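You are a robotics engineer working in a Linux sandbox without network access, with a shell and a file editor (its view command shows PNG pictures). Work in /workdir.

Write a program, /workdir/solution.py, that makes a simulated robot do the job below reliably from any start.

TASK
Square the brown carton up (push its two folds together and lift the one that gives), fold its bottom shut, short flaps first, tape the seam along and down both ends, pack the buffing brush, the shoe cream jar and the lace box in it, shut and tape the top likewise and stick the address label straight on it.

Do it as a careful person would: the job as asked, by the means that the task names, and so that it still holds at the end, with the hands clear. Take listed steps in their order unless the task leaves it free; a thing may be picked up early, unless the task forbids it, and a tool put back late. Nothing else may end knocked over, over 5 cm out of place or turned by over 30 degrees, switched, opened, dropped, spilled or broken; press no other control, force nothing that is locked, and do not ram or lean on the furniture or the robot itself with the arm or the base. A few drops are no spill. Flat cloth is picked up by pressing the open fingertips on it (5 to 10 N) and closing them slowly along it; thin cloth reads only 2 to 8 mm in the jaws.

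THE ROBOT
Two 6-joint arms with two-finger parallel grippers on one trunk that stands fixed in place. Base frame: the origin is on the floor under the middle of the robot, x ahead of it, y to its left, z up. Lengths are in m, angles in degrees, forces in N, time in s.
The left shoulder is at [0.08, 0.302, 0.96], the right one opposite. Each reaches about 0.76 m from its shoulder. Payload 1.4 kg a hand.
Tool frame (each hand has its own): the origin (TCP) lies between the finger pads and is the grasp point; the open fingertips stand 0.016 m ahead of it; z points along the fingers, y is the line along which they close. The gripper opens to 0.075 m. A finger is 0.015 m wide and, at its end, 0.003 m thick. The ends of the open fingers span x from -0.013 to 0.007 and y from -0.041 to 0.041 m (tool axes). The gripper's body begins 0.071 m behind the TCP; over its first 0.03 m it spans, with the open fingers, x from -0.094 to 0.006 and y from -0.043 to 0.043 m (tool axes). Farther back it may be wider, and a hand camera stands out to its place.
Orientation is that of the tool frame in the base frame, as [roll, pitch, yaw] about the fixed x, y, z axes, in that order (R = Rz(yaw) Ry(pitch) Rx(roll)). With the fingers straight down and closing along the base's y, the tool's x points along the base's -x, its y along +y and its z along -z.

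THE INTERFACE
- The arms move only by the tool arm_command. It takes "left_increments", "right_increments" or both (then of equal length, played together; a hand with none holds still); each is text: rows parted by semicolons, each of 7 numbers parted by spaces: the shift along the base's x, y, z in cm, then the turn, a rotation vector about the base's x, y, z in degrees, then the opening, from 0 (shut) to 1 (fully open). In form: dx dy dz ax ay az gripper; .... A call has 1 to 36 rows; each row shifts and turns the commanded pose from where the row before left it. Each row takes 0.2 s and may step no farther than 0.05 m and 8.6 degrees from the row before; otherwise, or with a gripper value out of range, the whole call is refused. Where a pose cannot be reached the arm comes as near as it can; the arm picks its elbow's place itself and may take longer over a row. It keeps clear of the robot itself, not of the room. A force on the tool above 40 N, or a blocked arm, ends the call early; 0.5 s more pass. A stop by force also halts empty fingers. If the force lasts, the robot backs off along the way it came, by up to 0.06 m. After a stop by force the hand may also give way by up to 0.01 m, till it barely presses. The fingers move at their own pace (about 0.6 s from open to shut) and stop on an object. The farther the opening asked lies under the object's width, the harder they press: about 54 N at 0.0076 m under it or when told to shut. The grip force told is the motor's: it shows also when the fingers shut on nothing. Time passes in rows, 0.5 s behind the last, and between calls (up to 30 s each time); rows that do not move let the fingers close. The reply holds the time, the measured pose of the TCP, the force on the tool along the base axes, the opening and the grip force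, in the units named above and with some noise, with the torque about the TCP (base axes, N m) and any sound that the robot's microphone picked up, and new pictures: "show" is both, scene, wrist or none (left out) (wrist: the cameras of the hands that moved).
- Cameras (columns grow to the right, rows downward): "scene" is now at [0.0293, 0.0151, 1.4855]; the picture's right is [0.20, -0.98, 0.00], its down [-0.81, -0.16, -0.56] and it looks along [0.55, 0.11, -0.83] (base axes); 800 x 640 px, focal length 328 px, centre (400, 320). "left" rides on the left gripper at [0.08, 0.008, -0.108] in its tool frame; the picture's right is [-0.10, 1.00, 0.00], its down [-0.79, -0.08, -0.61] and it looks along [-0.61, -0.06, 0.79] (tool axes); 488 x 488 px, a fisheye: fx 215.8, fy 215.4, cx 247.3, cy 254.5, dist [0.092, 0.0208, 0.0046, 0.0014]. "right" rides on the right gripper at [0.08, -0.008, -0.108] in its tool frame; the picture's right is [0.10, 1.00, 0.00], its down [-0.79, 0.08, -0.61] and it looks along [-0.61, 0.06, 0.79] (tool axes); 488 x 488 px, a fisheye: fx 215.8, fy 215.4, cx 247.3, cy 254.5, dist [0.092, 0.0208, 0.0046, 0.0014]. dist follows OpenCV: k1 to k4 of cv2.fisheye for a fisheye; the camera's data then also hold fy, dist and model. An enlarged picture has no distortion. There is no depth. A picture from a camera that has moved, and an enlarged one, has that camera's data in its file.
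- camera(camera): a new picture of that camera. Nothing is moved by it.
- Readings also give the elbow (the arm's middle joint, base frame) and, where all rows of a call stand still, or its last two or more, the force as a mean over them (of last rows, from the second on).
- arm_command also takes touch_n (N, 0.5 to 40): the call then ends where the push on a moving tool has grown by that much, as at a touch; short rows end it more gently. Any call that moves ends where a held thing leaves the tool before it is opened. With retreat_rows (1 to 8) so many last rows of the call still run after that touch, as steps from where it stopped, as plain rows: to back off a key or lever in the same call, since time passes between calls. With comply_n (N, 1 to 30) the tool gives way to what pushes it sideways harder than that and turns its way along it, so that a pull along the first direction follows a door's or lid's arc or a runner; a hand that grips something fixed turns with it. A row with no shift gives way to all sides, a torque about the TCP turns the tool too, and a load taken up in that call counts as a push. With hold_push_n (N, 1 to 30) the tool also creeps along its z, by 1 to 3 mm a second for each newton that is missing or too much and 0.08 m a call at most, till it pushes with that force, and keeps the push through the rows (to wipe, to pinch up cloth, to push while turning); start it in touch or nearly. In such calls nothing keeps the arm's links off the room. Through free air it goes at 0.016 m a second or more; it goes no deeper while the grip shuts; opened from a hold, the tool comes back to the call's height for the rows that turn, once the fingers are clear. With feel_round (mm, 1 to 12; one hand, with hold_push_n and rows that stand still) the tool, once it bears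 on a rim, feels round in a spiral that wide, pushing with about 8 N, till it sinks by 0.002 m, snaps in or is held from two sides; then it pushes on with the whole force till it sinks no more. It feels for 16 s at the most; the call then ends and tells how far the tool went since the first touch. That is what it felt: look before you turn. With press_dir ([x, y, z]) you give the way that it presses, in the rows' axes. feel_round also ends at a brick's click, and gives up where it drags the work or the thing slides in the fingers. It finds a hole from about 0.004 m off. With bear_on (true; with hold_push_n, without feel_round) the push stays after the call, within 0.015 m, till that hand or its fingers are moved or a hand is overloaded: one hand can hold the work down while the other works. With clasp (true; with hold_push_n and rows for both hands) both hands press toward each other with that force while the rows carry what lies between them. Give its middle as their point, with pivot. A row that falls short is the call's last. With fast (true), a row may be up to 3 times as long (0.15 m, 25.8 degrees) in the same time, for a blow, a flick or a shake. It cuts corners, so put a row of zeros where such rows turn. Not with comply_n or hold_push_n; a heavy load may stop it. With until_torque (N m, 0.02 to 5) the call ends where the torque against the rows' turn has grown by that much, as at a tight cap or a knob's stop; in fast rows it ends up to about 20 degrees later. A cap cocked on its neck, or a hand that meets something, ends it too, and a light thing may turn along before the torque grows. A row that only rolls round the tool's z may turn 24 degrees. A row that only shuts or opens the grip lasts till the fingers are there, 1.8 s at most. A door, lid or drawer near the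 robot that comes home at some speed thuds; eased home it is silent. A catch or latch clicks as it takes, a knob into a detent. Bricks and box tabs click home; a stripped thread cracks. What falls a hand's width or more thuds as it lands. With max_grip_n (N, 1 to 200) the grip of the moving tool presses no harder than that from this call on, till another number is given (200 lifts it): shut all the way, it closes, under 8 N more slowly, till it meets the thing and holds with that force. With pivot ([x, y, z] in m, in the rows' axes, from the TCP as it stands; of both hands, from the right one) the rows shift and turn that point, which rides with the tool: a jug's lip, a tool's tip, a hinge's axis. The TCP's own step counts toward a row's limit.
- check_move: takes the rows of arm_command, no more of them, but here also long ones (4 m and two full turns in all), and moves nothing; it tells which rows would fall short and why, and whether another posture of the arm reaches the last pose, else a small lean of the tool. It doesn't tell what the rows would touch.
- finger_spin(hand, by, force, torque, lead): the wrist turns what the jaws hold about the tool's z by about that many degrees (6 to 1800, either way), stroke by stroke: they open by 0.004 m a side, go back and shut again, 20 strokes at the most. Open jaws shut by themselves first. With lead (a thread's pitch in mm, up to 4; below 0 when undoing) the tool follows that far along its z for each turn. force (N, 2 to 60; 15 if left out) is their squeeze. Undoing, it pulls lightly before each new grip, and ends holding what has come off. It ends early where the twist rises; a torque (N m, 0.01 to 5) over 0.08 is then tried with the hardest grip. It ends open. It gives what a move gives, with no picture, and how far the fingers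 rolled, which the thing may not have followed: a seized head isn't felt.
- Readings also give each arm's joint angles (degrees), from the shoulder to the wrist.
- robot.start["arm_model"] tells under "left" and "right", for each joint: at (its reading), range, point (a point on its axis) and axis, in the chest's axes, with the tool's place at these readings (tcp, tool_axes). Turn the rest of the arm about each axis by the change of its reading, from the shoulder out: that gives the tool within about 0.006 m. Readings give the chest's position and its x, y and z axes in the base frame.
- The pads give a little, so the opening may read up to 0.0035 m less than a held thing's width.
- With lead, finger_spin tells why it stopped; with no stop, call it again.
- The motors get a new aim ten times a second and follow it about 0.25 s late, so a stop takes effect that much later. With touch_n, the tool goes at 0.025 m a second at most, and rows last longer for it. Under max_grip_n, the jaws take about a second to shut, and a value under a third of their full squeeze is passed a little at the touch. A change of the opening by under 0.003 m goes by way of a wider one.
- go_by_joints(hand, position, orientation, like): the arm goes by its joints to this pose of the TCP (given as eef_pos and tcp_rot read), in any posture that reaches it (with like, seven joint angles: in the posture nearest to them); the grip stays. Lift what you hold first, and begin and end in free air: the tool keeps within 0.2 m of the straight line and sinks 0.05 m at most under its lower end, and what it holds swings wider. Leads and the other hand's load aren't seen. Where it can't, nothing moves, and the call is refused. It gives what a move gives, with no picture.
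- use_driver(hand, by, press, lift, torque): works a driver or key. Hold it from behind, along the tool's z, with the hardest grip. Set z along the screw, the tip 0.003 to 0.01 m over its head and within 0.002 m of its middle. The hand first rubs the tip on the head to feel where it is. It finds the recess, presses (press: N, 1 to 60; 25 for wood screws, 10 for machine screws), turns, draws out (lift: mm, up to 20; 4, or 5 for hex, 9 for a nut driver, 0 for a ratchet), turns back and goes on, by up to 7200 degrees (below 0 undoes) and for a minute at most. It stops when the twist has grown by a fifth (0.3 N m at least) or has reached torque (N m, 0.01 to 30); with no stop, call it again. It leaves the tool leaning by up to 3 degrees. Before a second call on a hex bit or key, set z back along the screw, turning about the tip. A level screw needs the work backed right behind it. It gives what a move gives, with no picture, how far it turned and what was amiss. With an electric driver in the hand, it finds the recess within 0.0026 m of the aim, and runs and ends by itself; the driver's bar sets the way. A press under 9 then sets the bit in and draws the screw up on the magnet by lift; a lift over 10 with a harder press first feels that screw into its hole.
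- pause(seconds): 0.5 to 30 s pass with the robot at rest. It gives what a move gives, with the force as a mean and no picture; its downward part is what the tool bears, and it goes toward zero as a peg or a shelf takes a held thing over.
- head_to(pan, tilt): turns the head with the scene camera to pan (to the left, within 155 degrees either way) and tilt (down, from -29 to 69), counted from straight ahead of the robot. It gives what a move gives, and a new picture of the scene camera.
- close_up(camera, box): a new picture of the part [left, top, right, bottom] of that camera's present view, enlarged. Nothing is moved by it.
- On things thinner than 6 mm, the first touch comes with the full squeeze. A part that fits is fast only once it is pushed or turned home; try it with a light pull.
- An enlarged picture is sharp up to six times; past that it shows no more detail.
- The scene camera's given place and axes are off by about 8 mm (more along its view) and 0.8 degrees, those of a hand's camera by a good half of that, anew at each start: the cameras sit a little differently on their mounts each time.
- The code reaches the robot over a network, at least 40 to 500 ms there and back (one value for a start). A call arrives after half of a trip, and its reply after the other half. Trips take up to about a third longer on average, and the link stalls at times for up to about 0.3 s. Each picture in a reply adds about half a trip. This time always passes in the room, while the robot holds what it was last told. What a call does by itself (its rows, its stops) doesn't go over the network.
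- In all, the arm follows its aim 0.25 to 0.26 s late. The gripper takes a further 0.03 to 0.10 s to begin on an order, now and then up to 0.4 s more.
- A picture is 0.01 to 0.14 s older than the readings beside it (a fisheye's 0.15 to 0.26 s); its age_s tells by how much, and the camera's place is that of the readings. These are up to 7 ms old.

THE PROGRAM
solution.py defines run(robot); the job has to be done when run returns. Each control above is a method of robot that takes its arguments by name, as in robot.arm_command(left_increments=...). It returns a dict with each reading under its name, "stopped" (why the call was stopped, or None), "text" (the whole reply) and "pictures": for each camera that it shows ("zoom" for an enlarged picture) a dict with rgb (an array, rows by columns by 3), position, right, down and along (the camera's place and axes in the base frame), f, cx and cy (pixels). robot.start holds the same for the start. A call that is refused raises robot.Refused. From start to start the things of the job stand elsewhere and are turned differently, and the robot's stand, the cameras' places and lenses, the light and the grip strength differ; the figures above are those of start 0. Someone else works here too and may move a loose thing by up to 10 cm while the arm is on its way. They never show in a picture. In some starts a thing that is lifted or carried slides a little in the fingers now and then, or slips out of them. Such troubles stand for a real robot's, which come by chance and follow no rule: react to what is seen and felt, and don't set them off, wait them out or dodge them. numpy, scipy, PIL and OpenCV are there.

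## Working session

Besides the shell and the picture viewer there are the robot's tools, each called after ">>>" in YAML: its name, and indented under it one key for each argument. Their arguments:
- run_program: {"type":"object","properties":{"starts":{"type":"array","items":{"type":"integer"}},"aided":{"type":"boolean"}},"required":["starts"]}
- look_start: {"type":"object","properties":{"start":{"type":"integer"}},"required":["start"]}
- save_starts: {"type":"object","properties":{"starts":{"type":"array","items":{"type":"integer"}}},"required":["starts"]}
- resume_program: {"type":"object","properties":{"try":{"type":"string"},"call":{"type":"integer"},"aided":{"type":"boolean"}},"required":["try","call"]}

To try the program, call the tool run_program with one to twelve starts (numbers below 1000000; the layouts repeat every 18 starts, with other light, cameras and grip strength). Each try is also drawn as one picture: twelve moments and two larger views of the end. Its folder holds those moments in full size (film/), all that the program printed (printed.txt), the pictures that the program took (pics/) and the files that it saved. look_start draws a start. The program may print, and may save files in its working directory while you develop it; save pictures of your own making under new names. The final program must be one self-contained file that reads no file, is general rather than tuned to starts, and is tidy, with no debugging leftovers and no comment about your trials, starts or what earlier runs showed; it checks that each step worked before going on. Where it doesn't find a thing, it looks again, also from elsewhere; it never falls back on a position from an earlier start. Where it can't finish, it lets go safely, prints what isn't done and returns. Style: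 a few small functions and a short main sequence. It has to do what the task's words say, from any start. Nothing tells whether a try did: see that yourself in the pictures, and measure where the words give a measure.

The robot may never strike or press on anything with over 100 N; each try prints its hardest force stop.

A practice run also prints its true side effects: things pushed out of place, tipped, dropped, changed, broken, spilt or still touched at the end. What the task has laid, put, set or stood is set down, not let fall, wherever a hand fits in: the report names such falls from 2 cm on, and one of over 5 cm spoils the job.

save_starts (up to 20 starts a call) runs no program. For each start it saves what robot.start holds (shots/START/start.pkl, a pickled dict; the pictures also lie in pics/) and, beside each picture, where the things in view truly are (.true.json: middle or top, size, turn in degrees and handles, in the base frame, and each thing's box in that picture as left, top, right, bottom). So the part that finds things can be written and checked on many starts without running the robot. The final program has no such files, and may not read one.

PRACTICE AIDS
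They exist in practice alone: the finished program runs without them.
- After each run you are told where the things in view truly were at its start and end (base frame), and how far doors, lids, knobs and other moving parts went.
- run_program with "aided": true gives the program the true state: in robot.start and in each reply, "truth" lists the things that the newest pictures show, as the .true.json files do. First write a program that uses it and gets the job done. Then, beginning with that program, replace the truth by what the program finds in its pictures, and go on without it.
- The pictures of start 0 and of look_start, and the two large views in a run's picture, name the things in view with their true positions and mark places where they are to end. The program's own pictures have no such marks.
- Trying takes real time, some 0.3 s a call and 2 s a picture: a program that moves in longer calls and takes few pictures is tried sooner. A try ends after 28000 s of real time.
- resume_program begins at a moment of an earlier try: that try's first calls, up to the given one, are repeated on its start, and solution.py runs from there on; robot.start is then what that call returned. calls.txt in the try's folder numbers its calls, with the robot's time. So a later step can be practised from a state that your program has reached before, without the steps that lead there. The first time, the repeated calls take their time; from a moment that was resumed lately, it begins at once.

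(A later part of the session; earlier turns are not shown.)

```bash
cd /workdir; cat src/50_carton.py
```

```text
# ---------------------------------------------------------------- squaring up and turning over

def see_flat(job):
    """The flat carton's place, with its printed panel on the right."""
    flat = job.find(FLAT)
    view = job.sight(flat.at(), 0.25).view
    band = np.array(list(product(np.linspace(-0.012, 0.012, 7), np.linspace(0.06, 0.16, 40), [0.012])))
    pixels = [np.int32(np.clip(view.project(flat.placed(band * (1, side, 1))), 0, vec(*view.size) - 1))
              for side in (-1, 1)]
    right, left = (np.subtract(*np.percentile(view.rgb[v, u, 0], (60, 10))) for u, v in map(np.transpose, pixels))
    return flat._replace(yaw=wrap(flat.yaw + 180 * (left > right)))


def drag_flat(job):
    """Brings the flat carton to its spot, in strokes of both hands."""
    bot, goal = job.bot, job.flat_spot
    for _ in range(12):
        flat = see_flat(job)
        if flat.near(goal, 0.012, 4):
            return flat
        turn, move = np.clip(goal.yaw - flat.yaw, -25, 25), goal.at() - flat.at()
        middle = Place(min(flat.x, 0.47), flat.y, -turn / 2, 0.012)

        def pose(hand, t, up, press=0, pull=0):
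            start = middle.at(y=0.1 * SIDE[hand])
            path = [flat.at() + move * s + rot(Z, turn * s) @ (start - flat.at()) for s in (0, t, 1)]
            return to(path[1] + Z * up, rot(Z, turn * (t - 0.5)) @ aim(-90 * SIDE[hand], 70), 1,
                      pull * unit(path[2] - path[0]) - Z * press, at=TIP)

        bot.travel(*(pose(hand, 0, 0.07) for hand in SIDE))
        bot.together(pose, (0, 0.01))
        bot.settle()
        bot.together(pose, (0, 0), (0, 0, 4), (0.1, 0, 4, 1.5), (1, 0, 4, 1.5), (1, 0), speed=0.06,
                     spin=20)
        bot.together(pose, (1, 0.07))
        bot.travel(READY, READY)
    raise Failed('the flat carton cannot be brought to its spot')


def crack(bot, flat):
    """Pushes the two folds together and lifts the right one. Gives the table's height as felt."""
    left, right = bot.left, bot.right
    across, along = flat.axes.T[:2]
    held, lifted = flat.at(-0.01, 0.194), flat.at(-0.01, -0.197)
    bot.travel(to(held + Z * 0.1, flat.axes @ rot(X, -38) @ DOWN, 1, at=TIP, finger=1),
               to(lifted + Z * 0.1, flat.axes @ rot(X, 20) @ DOWN, 1, at=TIP, finger=-1))
    bot.go(to(held + Z * 0.025), to(lifted + Z * 0.02))
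    bot.settle()
    bot.go(to(held - Z * 0.005), to(lifted - Z * 0.012), speed=0.04)
    table = right.now()[2]
    bot.go(to(left.now(), push=-Z * 6), to(vec(*lifted[:2], table + 0.0088)), speed=0.05)
    bot.settle('right', tries=3, within=0.0008)
    bot.go(right=to(right.p + along * 0.045), speed=0.03)
    bot.go(to(left.now(), push=-Z * 6 - along * 18), to(right.now(), push=along * 24))
    span = norm(left.now() - right.now())
    bot.go(right=to(right.now() + Z * 0.045 + along * 0.006), speed=0.03)
    require(span - norm(left.now() - right.now()) > 0.004, 'the carton does not open')
    return table


def swing(bot, along, table):
    """Raises the lifted wall upright, and well beyond so that it stays."""
    left, right, wall = bot.left, bot.right, 0.15
    rise = right.now()[2] - table - 0.0037
    hinge = right.now() + np.sqrt(wall ** 2 - rise ** 2) * along - rise * Z

    def out(angle):
        return sin(angle) * Z - cos(angle) * along

    def arc(angle, inwards, onwards):
        return to(hinge + wall * out(angle), push=onwards * out(angle + 90) - inwards * out(angle))

    bot.go(to(push=-Z * 6 - along * 8), arc(27, 14, 3), speed=0.05)
    bot.go(to(grip=0))
    bot.go(to(push=-Z * 6 - along * 4),
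           [arc(40, 8, 3), arc(55, 6, 3), arc(70, 4, 3), arc(80, 3, 3), arc(90, 2, 2)], speed=0.06)
    bot.go(right=to(right.p - Z * 0.024, push=along * 1.5 - Z * 4), speed=0.04)
    bot.go(to(left.now() + along * 0.03 + Z * 0.04, push=FREE), speed=0.08)
    bot.go(to(left.p + Z * 0.15 + along * 0.08))
    top = right.now()
    beyond = [to(top + wall * (out(angle) - Z) - along * back, push=-Z * 3) for angle, back in (
        (105, 0), (120, 0), (130, 0.025), (145, 0.06), (130, 0.06), (115, 0.06), (100, 0.06))]
    bot.go(right=beyond[:4], speed=0.06)
    bot.go(right=beyond[4:], speed=0.06)
    bot.go(right=to(right.p + Z * 0.06 - along * 0.03, push=FREE), speed=0.06)
    bot.go(right=to(right.p - along * 0.15))


def square_up(job):
    flat = drag_flat(job)
    swing(job.bot, flat.axes[:, 1], crack(job.bot, flat))
    job.bot.travel(READY, READY)
    job.carton = Place(*flat.at(y=0.05)[:2], flat.yaw)
    lean = job.see_carton()[1][0]
    require(abs(lean) < 12, 'the carton does not stay square')
    del job.places[FLAT]


def tip_over(job, turns):
    """Clasps the carton by its ends and tips it away from the robot by a quarter turn."""
    bot = job.bot
    job.see_carton()
    start, shut = job.carton._replace(z=0), turns > 1

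    def pose(hand, t, up=0, out=0, clasp=0, down=0, style=None):
        s, place = SIDE[hand], start.towards(job.turning_spot, t)
        dip, inwards = style or styles[hand]
        R = place.axes @ rot(Y, 90 * (turns - 1 + t))
        height = abs(R[2, 2]) * HALF_WIDTH + max(R[2, 0] * (SHUT_END if shut else OPEN_END),
                                                 -R[2, 0] * OPEN_END)
        z = rot(Z, -s * inwards) @ X
        return to(place.at(z=height + up) + R @ vec(0.01, s * (HALF_LENGTH + out), 0),
                  place.axes @ rot(Y, dip + 90 * t) @ frame(z, np.cross(z, s * Z)), 0.85,
                  -s * clasp * R[:, 1] - Z * down, at=TIP)

    marks = (0, 0, 0.03), (0,), (0.4, 0.018), (0.7, 0.018), (1, 0.018), (1, 0, 0.03)
    styles = {hand: max(product(range(15, 60, 5), (35, 45, 55, 65)), key=lambda style: job.ease(
        hand, [pose(hand, *mark, style=style) for mark in marks])) for hand in SIDE}
    bot.travel(*(pose(hand, 0, 0.08, 0.06) for hand in SIDE))
    bot.together(pose, (0, 0, 0.025))
    bot.settle()
    bot.together(pose, (0,), (0, 0, 0, 10), speed=0.04)
    require(abs(norm(bot.left.now() - bot.right.now()) - 2 * HALF_LENGTH) < 0.025,
            'the hands do not have the carton between them')
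    bot.together(pose, *((t, 0.018, 0, 10) for t in np.linspace(0, 1, 10)), speed=0.1, spin=30)
    job.carton = job.turning_spot._replace(z={1: BOTTOM_UP, 2: 0, 3: UPRIGHT}[turns])
    job.turns, job.folds = turns, [0, 0, 0, 0]
    bot.together(pose, (1, -0.003, 0, 10), (1, -0.003, 0, 10, 2), speed=0.04)
    bot.together(pose, (1,), (1, 0, 0.03), (1, 0.05, 0.07), speed=0.06)
    bot.travel(READY, READY)
    job.see_carton()


def slide(job, goal):
    """Clasps the shut carton by its ends and slides it to the goal."""
    bot = job.bot
    job.see_carton()
    start, goal = job.carton, goal._replace(z=job.carton.z)

    def pose(hand, t, out=0, clasp=0, back=0, style=None):
        s, place = SIDE[hand], start.towards(goal, t)
        inwards, dip = style or styles[hand]
        R = place.axes @ aim(-s * inwards, dip)
        return to(place.at(-0.05, s * (HALF_LENGTH + out), -0.05) - R[:, 2] * back, R, 0,
                  -s * clasp * place.axes[:, 1], at=TIP)

    marks = (0, 0.02, 0, 0.08), (0,), (0.5,), (1,), (1, 0.02, 0, 0.08)
    styles = {hand: max(product((30, 40, 50, 60), repeat=2), key=lambda style: job.ease(
        hand, [pose(hand, *mark, style=style) for mark in marks])) for hand in SIDE}
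    bot.together(pose, (0, 0.02, 0, 0.08), (0, 0.02))
    bot.settle()
    bot.together(pose, (0,), (0, 0, 5), speed=0.04)
    bot.together(pose, *((t, 0, 5) for t in np.linspace(0, 1, 5)), speed=0.08, spin=20)
    job.carton = goal
    bot.together(pose, (1,), (1, 0.02), (1, 0.02, 0, 0.08), speed=0.1)
    bot.travel(READY, READY)
    job.see_carton()
    require(job.carton.near(goal, 0.03, 10), 'the carton has not come along')


# ---------------------------------------------------------------- folding the flaps

TAPING_SPOT = Place(0.45, -0.11, 42)
NEAR, FAR = -1, 1


def on_short_flap(lid, hand, fold, press=0, down=0, off=0, radius=0.052):
    """The hand's shut fingertips on the short flap of its side, which is folded in so far."""
    s = SIDE[hand]
    up, out = vec(0, -s * sin(fold), cos(fold)), vec(0, s * cos(fold), sin(fold))
    dip = np.interp(fold, (0, 60, 120), (35, 55, 72))
    return to(lid.placed(vec(0, s * SHORT_HINGE, -0.004) + up * radius + out * (0.005 + off)),
              lid.axes @ aim(-90 * s, dip), 0, -press * lid.axes @ out - Z * down, at=TIP)


def on_long_flap(lid, flap, fold, radius, along, off=0):
    return lid.placed(X * flap * LONG_HINGE + rot(Y, -flap * fold) @ vec(flap * (0.004 + off), along, radius))


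def pinching(lid, hand, flap, fold=0, back=0, grip=None, push=FREE):
    """The hand's fingers either side of a long flap, near the end on that hand's side."""
    R = lid.axes @ rot(Y, -flap * fold) @ aim(-90 * SIDE[hand], 47)
    p = on_long_flap(lid, flap, fold, 0.058, 0.068 * SIDE[hand], -0.004)
    return to(p - R[:, 2] * back, R, grip, push, at=TCP)


def crease_short_flap(job, hand):
    """Folds a short flap in for the first time, while the other hand backs the carton."""
    job.see_carton()
    bot, lid, s = job.bot, job.carton, SIDE[hand]

    def pose(who, fold, press=0, down=0, off=0):
        if who == hand:
            return on_short_flap(lid, hand, fold, press, down, off)
        return to(lid.at(0, -s * (SHORT_HINGE + 0.004 + off), -0.03), lid.axes @ aim(90 * s, 35), 0,
                  s * press * max(cos(fold), 0) * lid.axes[:, 1], at=TIP)

    bot.together(pose, (0, 0, 0, 0.04), (0, 0, 0, 0.012), spin=70)
    bot.settle()
    bot.together(pose, (0,), (5, 5.5, 2), (15, 5.5, 2), (30, 3, 2.5), (45, 2, 2), (60, 1, 2),
                 (75, 0, 2), (90, 0, 2), (100, 0, 2), speed=0.05)
    require(norm(bot.arms[hand].lag()) < 0.025, f'the {hand} short flap does not fold')
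    bot.together(pose, (90,), (70,), (50,), (30, 0, 0, 0.04), speed=0.12)
    job.folds[2 + (s > 0)] = 60


def set_short_flap(job, hand):
    """Bends a short flap deep into the carton and holds it there, so that it then stays level."""
    job.see_carton()
    bot, lid, helper = job.bot, job.carton, OTHER[hand]
    outwards = SIDE[hand] * lid.axes[:, 1]

    def pose(who, fold, press=0, radius=0.052, off=0):
        if who == hand:
            return on_short_flap(lid, hand, fold, press, 0, off, radius)
        return pinching(lid, helper, NEAR, push=outwards * press * cos(fold) - Z * 2)

    bot.go(**{hand: [pose(hand, 30, off=0.04), pose(hand, 45, off=0.01)],
              helper: [pinching(lid, helper, NEAR, 0, 0.06, 0.45), pinching(lid, helper, NEAR)]},
           spin=70)
    bot.settle()
    bot.move(helper, to(grip=0))
    bot.together(pose, (60, 1), (75, 2), (90, 2), (105, 2), (120, 2), (132, 2, 0.055),
                 (141, 3, 0.057), speed=0.05)
    require(norm(bot.arms[hand].lag()) < 0.025, f'the {hand} short flap does not bend in')
    bot.pause(25)
    bot.together(pose, (130,), (110,), (90,), (60,), (40, 0, 0.052, 0.04), speed=0.12)
    bot.move(helper, to(grip=0.45, push=FREE))
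    bot.move(helper, pinching(lid, helper, NEAR, 0, 0.06))
    job.folds[2 + (hand == 'left')] = 85


def take_long_flap(bot, lid, flap, fold=0):
    bot.go([pinching(lid, 'left', flap, fold, 0.06, 0.45), pinching(lid, 'left', flap, fold)], spin=70)
    bot.settle('left')
    bot.go(to(grip=0))
    require(bot.left.gap > 0.001, 'the long flap is not between the fingers')


def crease_long_flap(job, flap, down):
    """Bends the long flap that the left hand pinches inwards, and lets it go."""
    bot, lid = job.bot, job.carton
    bot.go([pinching(lid, 'left', flap, fold, push=-Z * down) for fold in (0, 15, 30, 42)], spin=20)
    bot.go(pinching(lid, 'left', flap, 21), spin=30)
    bot.go(to(grip=0.4))
    bot.go(pinching(lid, 'left', flap, 21, 0.06), speed=0.1)
    job.folds[flap > 0] = 19
    job.see_carton()


def fold_long_flaps(job):
    """Brings the carton to where it is taped and shuts it; the left hand then keeps it shut."""
    bot, folds = job.bot, (30, 45, 60, 75, 90)
    job.see_carton()
    start, goal = job.carton, TAPING_SPOT._replace(z=job.carton.z)
    bot.go(right=to(vec(0.35, -0.33, 1), aim(20, 60), 0, at=TIP), spin=70)
    take_long_flap(bot, start, NEAR, job.folds[0])
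    bot.go([pinching(start.towards(goal, t), 'left', NEAR) for t in (0.33, 0.66, 1)], speed=0.08, spin=20)
    bot.settle('left')
    job.carton = goal
    crease_long_flap(job, NEAR, 7)

    def need(fold):
        return np.interp(fold, (18, 45, 60, 90), (0, 5, 6.3, 8))

    def pressing(fold, press=0, off=0, back=0):
        lid = job.carton
        return to(on_long_flap(lid, NEAR, fold, 0.058, -0.08 - back, off), lid.axes @ aim(0, 55), 0,
                  lid.axes @ rot(Y, fold) @ X * press, at=TIP)

    def hooking(fold, press=0, off=0, along=0.045):
        lid = job.carton
        return to(on_long_flap(lid, FAR, fold, 0.06, along, off), lid.axes @ aim(-90, 52), 0.44,
                  -lid.axes @ rot(Y, -fold) @ X * press, at=TIP, finger=1)

    take_long_flap(bot, job.carton, FAR, job.folds[1])
    bot.go(right=[pressing(15, 0, 0.04, 0.08), pressing(15, 0, 0.012)], spin=70)
    bot.settle('right')
    bot.go([to(push=-job.carton.axes[:, 0] * 0.7 * need(fold) * cos(fold)) for fold in folds],
           [*(pressing(fold, need(fold)) for fold in folds), pressing(90, 11)], speed=0.05)
    require(job.carton.own(bot.right.now())[2] < 0.02, 'the near long flap does not shut')
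    job.folds[0] = 90
    crease_long_flap(job, FAR, 4)
    bot.go([hooking(15, 0, 0.012, 0.15), hooking(15, 0, 0.012)], spin=70)
    bot.settle('left')
    bot.go([hooking(fold, need(fold)) for fold in folds], speed=0.05)
    bot.go(to(at=TIP, push=-Z * 16))
    require(job.carton.own(bot.left.now())[2] < 0.02, 'the far long flap does not shut')
    bot.go(right=[pressing(90), pressing(90, 0, 0.08), to(vec(0.35, -0.33, 1), DOWN, 1, at=TCP)], spin=70)
    job.folds = [90] * 4
    job.see_carton()


def fold_flaps(job):
    for step, hand in product((crease_short_flap, set_short_flap), SIDE):
        step(job, hand)
    fold_long_flaps(job)
```

```bash
cd /workdir; cat src/60_tape.py src/70_main.py dev/hook.py dev/build.sh dev/res.sh dev/mont.py dev/off.py
```

```text
# ---------------------------------------------------------------- taping

ROLLER, ROLLER_RADIUS = vec(0.1415, -0.0505, 0.032), 0.012
WALL, TOP = HALF_LENGTH + ROLLER_RADIUS, 0.004 + ROLLER_RADIUS      # where the roller's axis runs


class Taper:
    """Steers the roller of the held gun along the seam, from the carton's right end to its left."""

    def __init__(self, job):
        self.job, self.bot, self.arm, self.lid = job, job.bot, job.bot.right, job.carton
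        self.steer, self.rips = np.zeros(3), 0

    def pose(self, along, up, slope, push=FREE):
        nose = -vec(0, cos(slope), sin(slope))
        return to(self.lid.at(0, along, up), self.lid.axes @ frame(-X, nose) @ TAPING.R, push=push)

    def see_gun(self):
        """Corrects the roller's place in the hand by a picture of the gun."""
        arm = self.arm
        p, axes = arm.true_p, arm.true_R @ TAPING.R.T

        def placed(points, x):
            return p + ((points - TAPING.p) @ rot(Y, x[0]).T + (x[1], 0, x[2])) @ axes.T

        sight = self.job.sight(placed(vec(0, 0, 0.03), (0, 0, 0)), 0.17)
        sight.masks['gun'] = np.maximum(sight.masks['red'], sight.masks['tape'])
        x = sight.fit('gun', lambda x: [placed(part, x) for part in (ROLL, GUN.parts[1])],
                      (0, 0, 0), (3, 0.006, 0.006), (8, 0.02, 0.02))
        require(sight.share('gun', [placed(ROLL, x)]) > 0.5, 'the tape gun is not seen in the hand')
        arm.use(arm.true_R.T @ (placed(ROLLER, x) - p))

    def roll(self, along, up, slope, normal, press=0, tries=1):
        """Goes to a place on the seam and presses against the face with that outward normal."""
        normal = self.lid.axes @ normal
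        for _ in range(tries):
            self.bot.go(right=self.pose(along, up, slope, self.steer - normal * press), speed=0.04)
            self.rips += self.bot.heard('rip')
            lag = self.arm.lag() - normal * (normal @ self.arm.lag())
            onwards, sideways = np.cross(normal, self.lid.axes[:, 0]), self.lid.axes[:, 0]
            wanted = self.steer + 0.5 * self.arm.stiffness() @ lag
            self.steer = (onwards * np.clip(wanted @ onwards, 0, 1.5)
                          + sideways * np.clip(wanted @ sideways, -1.5, 1.5))
            if norm(lag) < 0.005:
                break
        check_hold(self.job, 'right')
        require(norm(self.arm.lag()) < 0.03, 'the roller has left its way')

    def land(self, along, up, slope, normal):
        """Sets the roller on a face, and takes the touch as the measure of where it is."""
        self.steer, outwards = np.zeros(3), self.lid.axes @ normal
        for press in (0, 1.5, 2.5, 3.5):
            self.roll(along, up, slope, normal, press)
            short = -outwards @ self.arm.lag()
            if press and abs(short) > 0.002:
                self.arm.use(self.arm.at - self.arm.true_R.T @ outwards * np.clip(short, -0.004, 0.004))

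    def run(self, start, end, normal, press):
        """Rolls from one (along, up, slope) to another in short steps."""
        count = int(norm(vec(*end[:2]) - start[:2]) / 0.011) + 1
        for t in np.linspace(0, 1, count + 1)[1:]:
            self.roll(*mix(vec(*start), vec(*end), t), normal, press, tries=2)

    def round_edge(self, *way):
        self.steer = np.zeros(3)
        self.bot.go(right=[self.pose(*point) for point in way], speed=0.04)
        self.bot.settle('right')


def tape(job):
    """Tapes the seam that the left hand holds shut, and down both ends."""
    bot = job.bot
    pick(job, GUN, [TAPING])
    bot.right.load = 4, bot.right.load[1]
    job.see_carton()
    lid, taper = job.carton, Taper(job)
    bot.go(right=[to(vec(0.42, -0.4, 0.9), rot(Z, -140) @ TAPING.R, at=TCP),
                  to(vec(0.47, -0.3, 1.07), taper.pose(0, 0, 90)['R'])], spin=40)
    bot.right.use(TAPING.R.T @ (ROLLER - TAPING.p))
    bot.go(right=[taper.pose(-0.175, 0.03, 88), taper.pose(-0.16, -0.04, 88)])
    bot.settle('right', tries=2)
    taper.see_gun()
    taper.round_edge((-0.142, -0.05, 88))
    taper.land(-WALL, -0.05, 88, -Y)
    taper.run((-WALL, -0.05, 88), (-WALL, -0.007, 88), -Y, 4.5)
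    taper.round_edge((-WALL, 0.004, 88), (-0.122, 0.02, 88), (-0.102, 0.021, 88))
    taper.land(-0.102, TOP, 88, Z)
    taper.run((-0.102, TOP, 88), (-0.04, TOP, 88), Z, 6)
    holding_R, spot = lid.axes @ aim(-133, 26), lid.at(0.055, 0.02, 0.004)
    bot.go(to(push=FREE), speed=0.05)
    bot.go([to(bot.left.p + lid.axes @ vec(0, 0.03, 0.02)),
            to(spot + Z * 0.02 - holding_R[:, 2] * 0.06, holding_R, 0, at=TIP)], spin=60)
    taper.run((-0.04, TOP, 88), (-0.01, TOP, 82), Z, 6)
    taper.run((-0.01, TOP, 82), (0.085, TOP, 36), Z, 6)
    bot.go([to(spot + Z * 0.012), to(spot), to(push=-Z * 14)], speed=0.06)
    taper.run((0.085, TOP, 36), (0.105, TOP, 36), Z, 4.5)
    taper.round_edge((0.108, TOP, 36), (0.12, 0.019, 36), (0.132, 0.004, 36), (0.13, -0.008, 36))
    bot.go(to(push=lid.axes[:, 1] * 2 - Z * 14))
    taper.land(WALL, -0.008, 36, Y)
    taper.run((WALL, -0.008, 36), (WALL, -0.055, 36), Y, 4.5)
    taper.round_edge((WALL, -0.05, 36))
    bot.go([to(push=FREE), to(spot + Z * 0.03 - holding_R[:, 2] * 0.08),
            to(vec(0.42, 0.25, 0.97), aim(-40, 60))], spin=60)
    taper.round_edge((WALL + 0.002, -0.05, 60), (0.14, -0.04, 60), (0.16, -0.02, 60), (0.17, 0, 60),
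                     (0.17, 0.06, 62))
    bot.go(right=[taper.pose(0, 0.08, 80), taper.pose(-0.2, 0.08, 88)])
    bot.go(right=to(vec(0.42, -0.4, 0.92), rot(Z, -140) @ TAPING.R, at=TCP), spin=40)
    put(job, 'right', job.gun_stand)
    bot.travel(READY, READY)
    return taper.rips


# ---------------------------------------------------------------- the label

def take_label(job):
    """Pinches the end of the label that stands out of the feeder, and peels it off."""
    bot, label = job.bot, job.find(LABEL)

    def way(dip):
        R = label.axes @ aim(0, dip, -90)
        return [to(label.at(x, 0, 0.075 + z), R, grip, at=TIP) for x, z, grip in (
            (-0.094, 0.05, 0.4), (-0.074, 0, 0.4), (-0.044, 0, 0.4), (-0.042, 0.012, 0),
            (-0.029, 0.06, 0), (-0.014, 0.1, 0), (-0.084, 0.13, 0))]

    dip = max((38, 42, 46, 50), key=lambda dip: min(job.ease('left', way(dip), but=LABEL), 6))
    over, before, at_end, shut, *off = way(dip)
    bot.travel(over)
    bot.go(before)
    bot.settle('left', tries=2)
    bot.go(at_end, speed=0.05)
    bot.settle('left')
    bot.go(shut, speed=0.02)
    bot.pause(0.6)
    bot.go(off, speed=0.05)
    return dip


def stick_label(job):
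    """Lays the label lengthwise on the near half of the top and presses it on."""
    bot = job.bot
    job.see_carton()
    dip, lid = take_label(job), job.carton

    def laying(along, up, grip=0):
        return to(lid.at(-0.039, along, up), lid.axes @ aim(-90, dip, -90), grip, at=TIP)

    def pressing(along, up, press=0):
        return to(lid.at(-0.039, along, 0.004 + up), lid.axes @ aim(35, 50), 0, -Z * press, at=TIP)

    def press(along, stay=False):
        bot.go(right=[pressing(along, 0.025), pressing(along, 0), pressing(along, 0, 6)], speed=0.06)
        if not stay:
            bot.go(right=[pressing(along, 0), pressing(along, 0.025)], speed=0.06)

    bot.go([to(vec(0.4, 0.12, 0.98), laying(0, 0)['R']), laying(0.044, 0.12)], pressing(-0.12, 0.08))
    bot.settle(tries=2)
    bot.go(laying(0.044, 0.016), speed=0.05)
    bot.settle('left')
    press(-0.04)
    press(-0.005, stay=True)
    bot.go([laying(0.044, 0.016, 0.15), laying(0.074, 0.017, 0.15), laying(0.094, 0.08, 0.15)], speed=0.04)
    bot.go(to(vec(0.4, 0.2, 0.98)), [pressing(-0.005, 0), pressing(-0.005, 0.025)])
    press(0.04)
    bot.go(right=pressing(-0.12, 0.08))
    bot.travel(READY, READY)


# ---------------------------------------------------------------- the whole job

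def put_gun_back(job):
    clear = max(job.turning_spot.y, job.gun_home.y + 0.24)
    slide(job, job.turning_spot._replace(y=clear))
    move_gun(job, job.gun_home)


def clear_table(job):
    make_room(job, JAR)
    move_gun(job, job.gun_stand)
    make_room(job, BRUSH)
    make_room(job, LACES)
    job.bot.travel(READY, READY)


STEPS = [('look over the table', survey),
         ('make room', clear_table),
         ('square the carton up', square_up),
         ('stand it bottom up', tip_over, 1),
         ('fold the bottom shut', fold_flaps),
         ('tape the bottom', tape),
         ('turn it straight', lambda job: slide(job, job.turning_spot)),
         ('lay it on its side', tip_over, 2),
         ('stand it upright', tip_over, 3),
         ('pack the buffing brush', pack, BRUSH),
         ('pack the shoe cream jar', pack, JAR),
         ('pack the lace box', pack, LACES),
         ('fold the top shut', fold_flaps),
         ('tape the top', tape),
         ('stick the label on', stick_label),
         ('put the tape gun back', put_gun_back)]

# ---- practice only
import pickle,time,traceback,base64,zlib,copy
np.set_printoptions(precision=4,suppress=True,linewidth=200)
TRUTH={}; FRESH={}; NOW=dict(t=0,calls=0); _log=open('log.txt','w'); T0=time.time(); RESUME=None; STOP=None
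def log(*a): print('[%d t%.0f]'%(NOW['calls'],NOW['t']),*a,file=_log,flush=True)
class Spy:
    def __init__(s,robot): s._r=robot; s.start=robot.start; s.Refused=robot.Refused; s.note(robot.start)
    def note(s,r):
        if r.get('truth'):
            FRESH.clear()
            for t in r['truth']: FRESH[t['name'].replace('brown carton ','')]=t
            TRUTH.update(FRESH)
    def __getattr__(s,name):
        def call(**kw):
            r=getattr(s._r,name)(**kw); NOW['calls']+=1; NOW['t']=r.get('t',NOW['t']); s.note(r)
            extra=[l for l in r['text'].split('\n') if not l.startswith(('t:','left_','right_','chest','head pan','left joints','right joints','stops so far','heard: rip'))]
            if extra and name in('arm_command','pause'): log('  >>',str(extra)[:260])
            return r
        return call
def mm(v): return ' '.join('%.0f'%(x*1e3) for x in v)
def pl(p): return 'None' if p is None else '(%.0f %.0f %.0f)'%(p[0]*1e3,p[1]*1e3,p[2])
def rep(bot,tag=''): log(tag,' | '.join('%s %s lag %s'%(h[0],mm(a.now()),mm(a.lag())) for h,a in bot.arms.items()))
def true_of(thing):
    t=FRESH.get({'tape gun':'red tape gun'}.get(thing.name,thing.name))
    return '' if not t else 'true %s z%.0f tilt %s'%(pl((*t['centre'][:2],t['yaw'])),t['centre'][2]*1e3,t['tilt'])
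def true_carton():
    c=FRESH.get('brown carton'); s=''
    if c:
        yaw=wrap(c['yaw']+90,180); p=vec(*c['centre']); up=c['tilt'] in range(80,100)
        if up: p=p+rot(Z,yaw)@X*0.0765*(1 if p[2]>0.83 else -1)
        s='true %s z%.0f tilt %s '%(pl((*p[:2],yaw)),p[2]*1e3,c['tilt'])
    return s+' '.join('%s:%.0f'%(''.join(w[0] for w in k.replace('back','K').replace(' flap','').split()),t['now']) for k,t in sorted(FRESH.items()) if 'now' in t and (abs(t['now'])>2 or k=='back wall'))
def after(owner,name,f):
    old=owner[name] if isinstance(owner,dict) else getattr(owner,name)
    def new(*a,**k):
        r=old(*a,**k); f(r,*a,**k); return r
    owner.__setitem__(name,new) if isinstance(owner,dict) else setattr(owner,name,new)
G=globals()
def _located(r,s,thing,around=None):
    log('  locate',thing.name,'wrist' if s.view.fisheye else '',pl(r),r and '%.2f %.2f'%tuple(s.share(c,[r.placed(p) for p in thing.parts]) for c in(thing.colour,'table')),true_of(thing))
after(Sight,'locate',_located)
after(Job,'see_carton',lambda r,j,*a,**k: log('  carton',pl(j.carton),r[1].round(),'%.2f %.3f'%tuple(r[0].share(c,j.carton_parts((*j.carton[:3],*r[1]))) for c in('carton','table')),true_carton()))
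after(Taper,'roll',lambda r,t,l,h,e,n,press=0,**k: log('    roll %.0f %.0f e%.0f N%.1f at'%(l*1e3,h*1e3,e,press),mm(t.lid.own(t.arm.now())),'steer',(t.steer@t.lid.axes).round(1),'rips',t.rips,'RIP'*t.bot.heard('rip')))
def _gun(r,t):
    g=FRESH.get('red tape gun'); log('  gun roller in gun',mm(TAPING.R@t.arm.at+TAPING.p-ROLLER),'now',mm(t.lid.own(t.arm.now())))
    if g:
        Gm=t.arm.true_R@TAPING.R.T; hd=vec(*g['handles'][0])-g['centre']; w=np.cross(unit(Gm@vec(-0.097,-0.018,0)),unit(hd)); log('    true roller',mm(t.lid.own(g['centre']+from_rotvec(np.degrees(w))@Gm@(ROLLER-Z*0.029))))
after(Taper,'see_gun',_gun); after(Taper,'land',lambda r,t,*a: log('  landed',mm(TAPING.R@t.arm.at+TAPING.p-ROLLER)))
after(G,'pick',lambda r,j,thing,*a: log('  picked',thing.name,'gap',j.bot.arms[r.hand].gap))
after(G,'easiest',lambda r,j,thing,*a: log('  ease',thing.name,'%.1f'%r[1]))
after(G,'put',lambda r,j,h,p: log('  put',pl(p)))
after(G,'crack',lambda r,b,f: rep(b,'  cracked, table %.4f'%r))
after(G,'take_label',lambda r,j: log('  label dip',r,j.bot.left.gap))
_cmd=Arm.command
def _command(a):
    r=_cmd(a); q=joints_for(a.hand,*r[:2]); over=q is not None and min(*(q-LIMITS[:,0]),*(LIMITS[:,1]-q))<0.31
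    if over and not getattr(a,'over',0): log('  !! limit',a.hand,q.round(),mm(a.p))
    a.over=over; return r
Arm.command=_command
def dump(job,i):
    b=job.bot; keep=b.robot,b.reply,b.overview; b.robot=None; b.reply={k:v for k,v in b.reply.items() if k!='pictures'}
    ov=b.overview and ({**b.overview.picture,'rgb':None},b.overview.size)
    st=dict(i=i,calls=NOW['calls'],job={k:v for k,v in vars(job).items() if k not in('bot','places','held')},places={t.name:p for t,p in job.places.items()},arms={h:vars(a) for h,a in b.arms.items()},mounts=b.mounts,ov=ov,reply=b.reply)
    def plain(x): return ('P',*x) if isinstance(x,Place) else {k:plain(v) for k,v in x.items()} if isinstance(x,dict) else x
    pickle.dump(plain(st),open('state%02d.pkl'%i,'wb')); b.robot,b.reply,b.overview=keep
def restore(robot,blob):
    def rich(x): return Place(*x[1:]) if isinstance(x,tuple) and len(x)==5 and isinstance(x[0],str) else {k:rich(v) for k,v in x.items()} if isinstance(x,dict) else x
    st=rich(pickle.loads(zlib.decompress(base64.b64decode(blob)))); NOW['calls']=st['calls']; job=Job(robot); b=job.bot; vars(job).update(st['job'])
    job.places={t:st['places'][t.name] for t in(FLAT,GUN,JAR,BRUSH,LACES,LABEL) if t.name in st['places']}
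    for h,a in b.arms.items(): vars(a).update(st['arms'][h])
    b.mounts=st['mounts']; b.overview=View({**st['ov'][0],'rgb':np.zeros((*st['ov'][1][::-1],3),np.uint8)}); return job,st['i']
def run(robot):
    robot=Spy(robot); job,first=restore(robot,RESUME) if RESUME else (Job(robot),0)
    for i,(name,step,*args) in list(enumerate(STEPS))[first:STOP]:
        if i: dump(job,i)
        log('==',i,name,'real %.0f'%(time.time()-T0))
        try: step(job,*args)
        except Exception as e:
            log('FAILED',name,''.join(traceback.format_exc().split('\n')[-9:])[:700]); rep(job.bot); print('FAILED',name,repr(e)); robot.camera(camera='scene'); log(true_carton()); return
    job.sight(job.carton.at(),0.2); log('DONE',true_carton(),true_of(LABEL),'real %.0f'%(time.time()-T0)); print('DONE')
#!/bin/bash
# build.sh [extra files]: src/*.py plus extras
cd /workdir; cat src/*.py "$@" > solution.py; python3 -m py_compile solution.py && python3 -m pyflakes solution.py 2>/dev/null | grep -v redefinition; true
#!/bin/bash
# res.sh RUN STEP [STOP] [extra]: build a solution that resumes before that step; prints the call
cd /workdir; python3 - "$@" <<'P'
import sys,pickle,zlib,base64
b=open('runs/%s/state%02d.pkl'%(sys.argv[1],int(sys.argv[2])),'rb').read(); print('call',pickle.loads(b)['calls'])
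open('/tmp/res.py','w').write('RESUME=%r\nSTOP=%s\n'%(base64.b64encode(zlib.compress(b)),sys.argv[3] if len(sys.argv)>3 else None))
P
dev/build.sh dev/hook.py /tmp/res.py $4
import sys,glob,re
from PIL import Image,ImageDraw
# mont.py RUN pattern cols width [from] [to]; scene pictures are cropped to the work area
run=sorted(glob.glob('/workdir/runs/%s*'%sys.argv[1]))[-1] if sys.argv[1]!='-' else sorted(glob.glob('/workdir/runs/*'),key=lambda s:int(s.split('/')[-1].split('_')[0]))[-1]
fs=sorted((f for f in glob.glob(run+'/pics/*.png') if re.search(sys.argv[2],f.split('/')[-1])),key=lambda f:int(f.split('/')[-1].split('_')[0]))
cols=int(sys.argv[3]);w=int(sys.argv[4])
a=int(sys.argv[5]) if len(sys.argv)>5 else 0; b=int(sys.argv[6]) if len(sys.argv)>6 else None
fs=fs[a:b]
ims=[Image.open(f).convert('RGB') for f in fs]; ims=[i.crop((200,130,600,450)) if 'scene' in f else i for i,f in zip(ims,fs)]
ims=[i.resize((w,i.height*w//i.width),Image.LANCZOS) for i in ims]
h=max(i.height for i in ims)
M=Image.new('RGB',(cols*w,h*((len(ims)+cols-1)//cols)))
for i,(im,f) in enumerate(zip(ims,fs)):
    ImageDraw.Draw(im).text((3,3),f.split('/')[-1][:-4],fill=(255,255,0)); M.paste(im,((i%cols)*w,(i//cols)*h))
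M.save('/workdir/v/m.png'); print(run,len(fs),M.size)
import os,glob,pickle,json,sys,time; os.chdir('/workdir')
for f in sorted(glob.glob('src/*.py')): exec(compile(open(f).read(),f,'exec'))
np.set_printoptions(precision=4,suppress=True,linewidth=200)
def save(im,f='v/a.png'): cv2.imwrite(f,np.ascontiguousarray(im[...,::-1]))
def sheet(ims,cols,w=None,f='v/a.png'):
    if w: ims=[cv2.resize(i,(w,int(i.shape[0]*w/i.shape[1])),interpolation=cv2.INTER_AREA) for i in ims]
    h=max(i.shape[0] for i in ims); w=max(i.shape[1] for i in ims); ims=[np.pad(i,((0,h-i.shape[0]),(0,w-i.shape[1]),(0,0))) for i in ims]; ims+=[ims[0]*0]*(-len(ims)%cols)
    save(np.vstack([np.hstack(ims[i:i+cols]) for i in range(0,len(ims),cols)]),f)
def survey_of(d):
    S=pickle.load(open(d+'/survey.pkl','rb')); return [View(*v) for v in S['views']],S['truth']
def true_flat(T):
    w=T['back wall']; a=-vec(*w['axis'][:2],0); l=np.cross(Z,a); return vec(*w['pivot'][:2],TABLE)+l*0.185,bearing(a)
RUNS=sorted(glob.glob('runs/070_*'),key=lambda s:int(s.split('start')[1]))
LAY=pickle.load(open('dev/layouts.pkl','rb'))
def layout(d): return LAY[int(d.split('start')[1])%18]
def start_truth(d):
    T=dict(survey_of(d)[1]); T.update({k:t for k,t in layout(d).items() if isinstance(t,dict)})
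    n=int(d.split('start')[1])%18
    T.setdefault('red tape gun',dict(centre=[0.548,-0.384,0.769],yaw=12) if n==6 else dict(centre=[0.439,-0.327,0.769],yaw=10)); return T
```

```bash
cd /workdir; cat dev/sq.py; ls runs/071_start14 runs/071_start14/pics | head -80; grep -v ease runs/071_start14/log.txt | cut -c1-220 | tail -40
```

```text
def crack(b,hR=0.0088,force=24,dx=-0.01):
    L,R=b.L,b.R; fl,fr,a,l=flat_frame(b); fl=fl+a*dx; fr=fr+a*dx
    RL,RR=rot(a,-38)@frame(-Z,-a),rot(a,20)@frame(-Z,-a)
    pl,pr=fl+l*0.009,fr-l*0.012
    b.go([to(pl+Z*0.09,RL,1,at=TIP,finger=1),to(pl+Z*0.025)],[to(pr+Z*0.09,RR,1,at=TIP,finger=-1),to(pr+Z*0.02)]); b.settle('left','right',n=1)
    b.go(to(pl-Z*0.005),to(pr-Z*0.012),v=0.04)
    z0=R.now()[2]; pl=L.now()
    b.go(to(pl,push=-Z*6),to(A(*pr[:2],z0+hR)),v=0.05); b.settle('right',tol=0.0008)
    b.go(right=to(R.p+l*0.045),v=0.03)
    b.go(to(L.now(),push=-Z*6-l*(force-6)),to(R.now(),push=l*force))
    s0=np.linalg.norm(L.now()-R.now())
    b.go(right=to(R.now()+Z*0.045+l*0.006),v=0.03)
    shrink=s0-np.linalg.norm(L.now()-R.now()); b.carton('shrink %.1f'%(shrink*1e3))
    return a,l,z0
def swing(b,a,l,z0,end=145):
    L,R=b.L,b.R; t=R.now(); th0=np.arcsin((t[2]-z0-0.0037)/0.15); O=t+0.15*(np.cos(th0)*l-np.sin(th0)*Z)
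    def arc(th,inward,along):
        th=np.radians(th); e=-np.cos(th)*l+np.sin(th)*Z; tan=np.sin(th)*l+np.cos(th)*Z
        return to(O+0.15*e,push=-e*inward+tan*along)
    b.go(to(push=-Z*6-l*8),arc(27,14,3),v=0.05)
    b.go(to(grip=0))
    b.go([to(push=-Z*6-l*4)],[arc(40,8,3),arc(55,6,3),arc(70,4,3),arc(80,3,3),arc(90,2,2)],v=0.06); b.carton('90'); b.rep()
    b.go(right=to(R.p-Z*0.024,push=l*1.5-Z*4),v=0.04); b.carton('top'); b.rep(); b.zoom('scene',O+Z*0.07+l*0.1,130,b.last)
    b.go(to(L.now()+l*0.03+Z*0.04,push=0),v=0.08); b.go(to(L.p+Z*0.15+l*0.08)); b.carton('left off')
    top=R.now()
    def over(th,slide=0): th=np.radians(th); return to(top+0.15*(-np.cos(th)*l+(np.sin(th)-1)*Z)-l*slide,push=-Z*3)
    b.go(right=[over(105),over(120)],v=0.06); b.carton('120'); b.rep()
    b.go(right=[over(130,0.025),over(end,0.06)],v=0.06); b.carton('end'); b.rep(); b.zoom('scene',O+Z*0.07+l*0.1,130,b.last)
    b.go(right=[over(130,0.06),over(115,0.06),over(100,0.06)],v=0.06); b.carton('back'); b.rep()
    b.go(right=to(R.p+Z*0.06-l*0.03,push=0),v=0.06); b.carton('free')
    return O
runs/071_start14:
calls.txt
film
film.png
log.txt
pics
printed.txt
solution.py
state01.pkl
state02.pkl

runs/071_start14/pics:
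000_left.json
000_left.png
000_right.json
000_right.png
000_scene.json
000_scene.png
005_scene.json
005_scene.png
006_zoom.json
006_zoom.png
007_zoom.json
007_zoom.png
008_zoom.json
008_zoom.png
014_left.json
014_left.png
018_left.json
018_left.png
022_left.json
022_left.png
025_left.json
025_left.png
029_left.json
029_left.png
033_left.json
033_left.png
037_left.json
037_left.png
041_left.json
041_left.png
044_left.json
044_left.png
048_left.json
048_left.png
052_left.json
052_left.png
055_left.json
055_left.png
059_left.json
059_left.png
063_left.json
063_left.png
072_right.json
072_right.png
076_right.json
076_right.png
080_right.json
080_right.png
083_right.json
083_right.png
087_right.json
087_right.png
090_right.json
090_right.png
094_right.json
094_right.png
098_right.json
098_right.png
101_right.json
101_right.png
105_right.json
105_right.png
108_right.json
108_right.png
112_right.json
112_right.png
115_right.json
115_right.png
[1 t1] == 0 look over the table real 1
[98 t168]   locate flat carton  (420 -86 6) 0.96 0.01 
[99 t168]   locate flat carton  (423 -87 6) 0.96 0.00 
[100 t168]   locate flat carton  (423 -87 6) 0.97 0.01 
[100 t168]   locate tape gun  (557 -374 9) 0.91 0.00 
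[101 t168]   locate tape gun  (556 -375 8) 0.98 0.00 
[101 t168]   locate shoe cream jar  (402 -527 -5) 0.82 0.00 true (402 -534 -166) z760 tilt 0
[102 t168]   locate shoe cream jar  (402 -529 -4) 0.95 0.00 true (402 -534 -166) z760 tilt 0
[102 t168]   locate buffing brush  (394 176 -2) 0.99 0.00 true (392 166 -3) z757 tilt 0
[103 t168]   locate buffing brush  (393 176 -3) 0.99 0.00 true (392 166 -3) z757 tilt 0
[103 t168]   locate lace box  (399 303 -48) 0.98 0.01 true (396 291 132) z752 tilt 0
[104 t168]   locate lace box  (399 302 -48) 0.99 0.00 true (396 291 132) z752 tilt 0
[104 t168]   locate address label  (522 247 -8) 0.99 0.00 true (518 237 -98) z815 tilt 0
[105 t168]   locate address label  (521 247 -8) 0.96 0.00 true (518 237 -98) z815 tilt 0
[106 t187] == 1 make room real 229
[111 t196]   locate shoe cream jar wrist (406 -527 -4) 0.94 0.00 true (402 -534 -166) z760 tilt 0
[116 t204]   picked shoe cream jar gap 0.0492
[121 t212]   put (355 -510 -4)
[126 t221]   locate tape gun wrist (554 -378 7) 0.93 0.00 true (556 -381 8) z769 tilt 0
[131 t230]   picked tape gun gap 0.0219
[136 t241]   put (495 -480 -105)
[138 t246]   locate tape gun  None None true (487 -491 -105) z769 tilt 0
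[142 t255]   locate tape gun  (487 -485 -106) 0.90 0.00 true (487 -491 -105) z769 tilt 0
[147 t266]   locate lace box wrist (398 300 -48) 1.00 0.00 true (396 291 132) z752 tilt 0
[151 t274]   picked lace box gap 0.0438
[156 t283]   put (400 360 12)
[157 t285] == 2 square the carton up real 346
[158 t285]   locate flat carton  (424 -87 6) 0.97 0.01 
[166 t300]   locate flat carton  (404 -57 1) 0.97 0.01 
[178 t324]   cracked, table 0.7415 l 393 70 776 lag 4 59 -24 | r 384 30 882 lag 3 -123 -52
[184 t338] FAILED square the carton up   File "solution.py", line 238, in command    q = self.solve(self.p, self.R)  File "solution.py", line 229, in solve    require(q is not None, f'the {self.hand} arm cannot reach so 
[184 t338]  l 386 226 937 lag 1 -1 3 | r 379 96 860 lag 2 17 3
[185 t338] true (408 61 -1) z742 tilt 0 Kw:178
```

```bash
cd /workdir; sed -n 160,186p runs/071_start14/calls.txt | cut -c1-330; ls runs/071_start14/film; cat runs/071_start14/printed.txt | tail -5; grep -n "def flat_frame" -A12 dev/*.py | head -30; grep -n "def settle" -A14 dev/lib.py
```

```text
160 290.3 s arm_command
161 291.6 s arm_command
162 292.6 s arm_command
163 295.5 s arm_command
164 296.9 s arm_command
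165 300.5 s arm_command
166 300.8 s close_up
167 301.6 s close_up
168 304.3 s arm_command
169 305.7 s arm_command
170 306.8 s arm_command
171 308.6 s arm_command
172 310.1 s arm_command
173 311.1 s arm_command
174 312.2 s arm_command
175 313.2 s arm_command
176 315.7 s arm_command
177 318.5 s arm_command
178 324.2 s arm_command
179 326.2 s arm_command
180 328.5 s arm_command
181 332.8 s arm_command
182 334.4 s arm_command
183 335.9 s arm_command
184 337.8 s arm_command
185 338.1 s camera
00_0s.png
01_19s.png
02_38s.png
03_62s.png
04_80s.png
05_104s.png
06_127s.png
07_159s.png
08_192s.png
09_246s.png
10_293s.png
11_338s.png
FAILED square the carton up Failed('the right arm cannot reach so far')
dev/lib.py:164:def flat_frame(b):
dev/lib.py-165-    b.cam('scene'); w=b.truth['back wall']; a=-A(w['axis']); a[2]=0; a=unit(a); l=np.cross(Z,a); r=A(w['pivot']); r[2]=TABLE
dev/lib.py-166-    return r+l*0.37,r,a,l
dev/lib.py-167-def shift_thing(b,h,name,xy):
dev/lib.py-168-    t=b.truth[name]; c=A(t['centre']); yaw=(t['yaw']+90)%180-90
dev/lib.py-169-    p=A(c[0],c[1],TABLE+0.006); q=A(*xy,p[2])
dev/lib.py-170-    b.go(**{h:[to(p+Z*0.1,rot(Z,yaw)@DOWN,1,at=TIP),to(p+Z*0.04),to(p)]}); b.go(**{h:to(grip=0)})
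dev/lib.py-171-    b.go(**{h:[to(p+Z*0.08),to(q+Z*0.08,DOWN),to(q)]}); b.go(**{h:to(grip=1)}); b.go(**{h:to(q+Z*0.12)})
dev/lib.py-172-def resync(b):
dev/lib.py-173-    for h,a in b.arm.items():
dev/lib.py-174-        b.r=b.robot.go_by_joints(hand=h,position=[float(x) for x in a.told[0]],orientation=[float(x) for x in b.r[h+'_tcp_rot']])
dev/lib.py-175-        p,R=a.told; a.read(b.r); a.rest(); a.cmd=(p,R)
dev/lib.py-176-def park(b,**kw): b.go(to(A(0.3,0.33,0.97),DOWN,1,at=(0,0,0),push=0),to(A(0.3,-0.33,0.97),DOWN,1,at=(0,0,0),push=0),**kw)
--
dev/lib_old.py:135:def flat_frame(b):
dev/lib_old.py-136-    """truth: left fold, right fold (on the centre line), away axis, left axis"""
dev/lib_old.py-137-    b.cam('scene'); w=b.truth['back wall']; a=-A(w['axis']); a[2]=0; a=unit(a); l=np.cross(Z,a); r=A(w['pivot']); r[2]=TABLE
dev/lib_old.py-138-    return r+l*0.37,r,a,l
dev/lib_old.py-139-def shift_thing(b,h,name,to,zg=0.012):
dev/lib_old.py-140-    t=b.truth[name]; c=A(t['centre']); yaw=(t['yaw']+90)%180-90
dev/lib_old.py-141-    R=rot(Z,yaw)@DOWN; p=A(c[0],c[1],TABLE+0.016+0.006)
dev/lib_old.py-142-    b.move(**{h:[(p+Z*0.1,R,1),(p+Z*0.04,)]}); b.servo(**{h:(p+Z*0.04,R)},n=2)
dev/lib_old.py-143-    b.move(**{h:[(b.cmd[h][0]-Z*0.042,)]},v=0.08); b.move(**{h:[(None,None,0)]})
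dev/lib_old.py-144-    q=A(*to,p[2]); b.move(**{h:[(p+Z*0.08,),(q+Z*0.08,DOWN),(q-Z*0.004,)]}); b.move(**{h:[(None,None,1)]}); b.move(**{h:[(q+Z*0.12,)]})
dev/lib_old.py-145-def sq1(b,hR=8.5,ALL=38,ALR=20,lagR=100,lagL=65,dx=-0.01):
dev/lib_old.py-146-    """push the folds together and lift; returns frame data"""
dev/lib_old.py-147-    AL={'left':ALL,'right':ALR}
133:    def settle(s,*hands,tol=0.0012,n=3):
134-        for _ in range(n):
135-            rows={}
136-            for h in hands:
137-                a=s.arm[h]
138-                if np.linalg.norm(a.lag())>tol:
139-                    e=a.q-a.qm; flip=(abs(e)>0.12)&(e*a.way<0)
140-                    a.bias=a.bias+0.8*e+np.where(flip,0.6*a.way*FRICTION,0); a.way=np.where(flip,-a.way,a.way); rows[h]=[a.row()]
141-            if not rows: break
142-            s.send(rows)
143-    def rep(s,tag='',hands=SIDE):
144-        print('%-7s t%.0f'%(tag,s.r['t']),' | '.join('%s %s lag %s %s F %s'%(h[0],s.arm[h].now().round(3),(s.arm[h].lag()*1e3).round(1),ang(s.arm[h].R,s.arm[h].Rm).round(),s.arm[h].force.round()) for h in hands))
145-    def cam(s,c='scene'):
146-        r=s.robot.camera(camera=c); s.note(r); s.last=r['pictures'][c]; return s.last
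147-    def zoom(s,c,P,half,pic=None):
```

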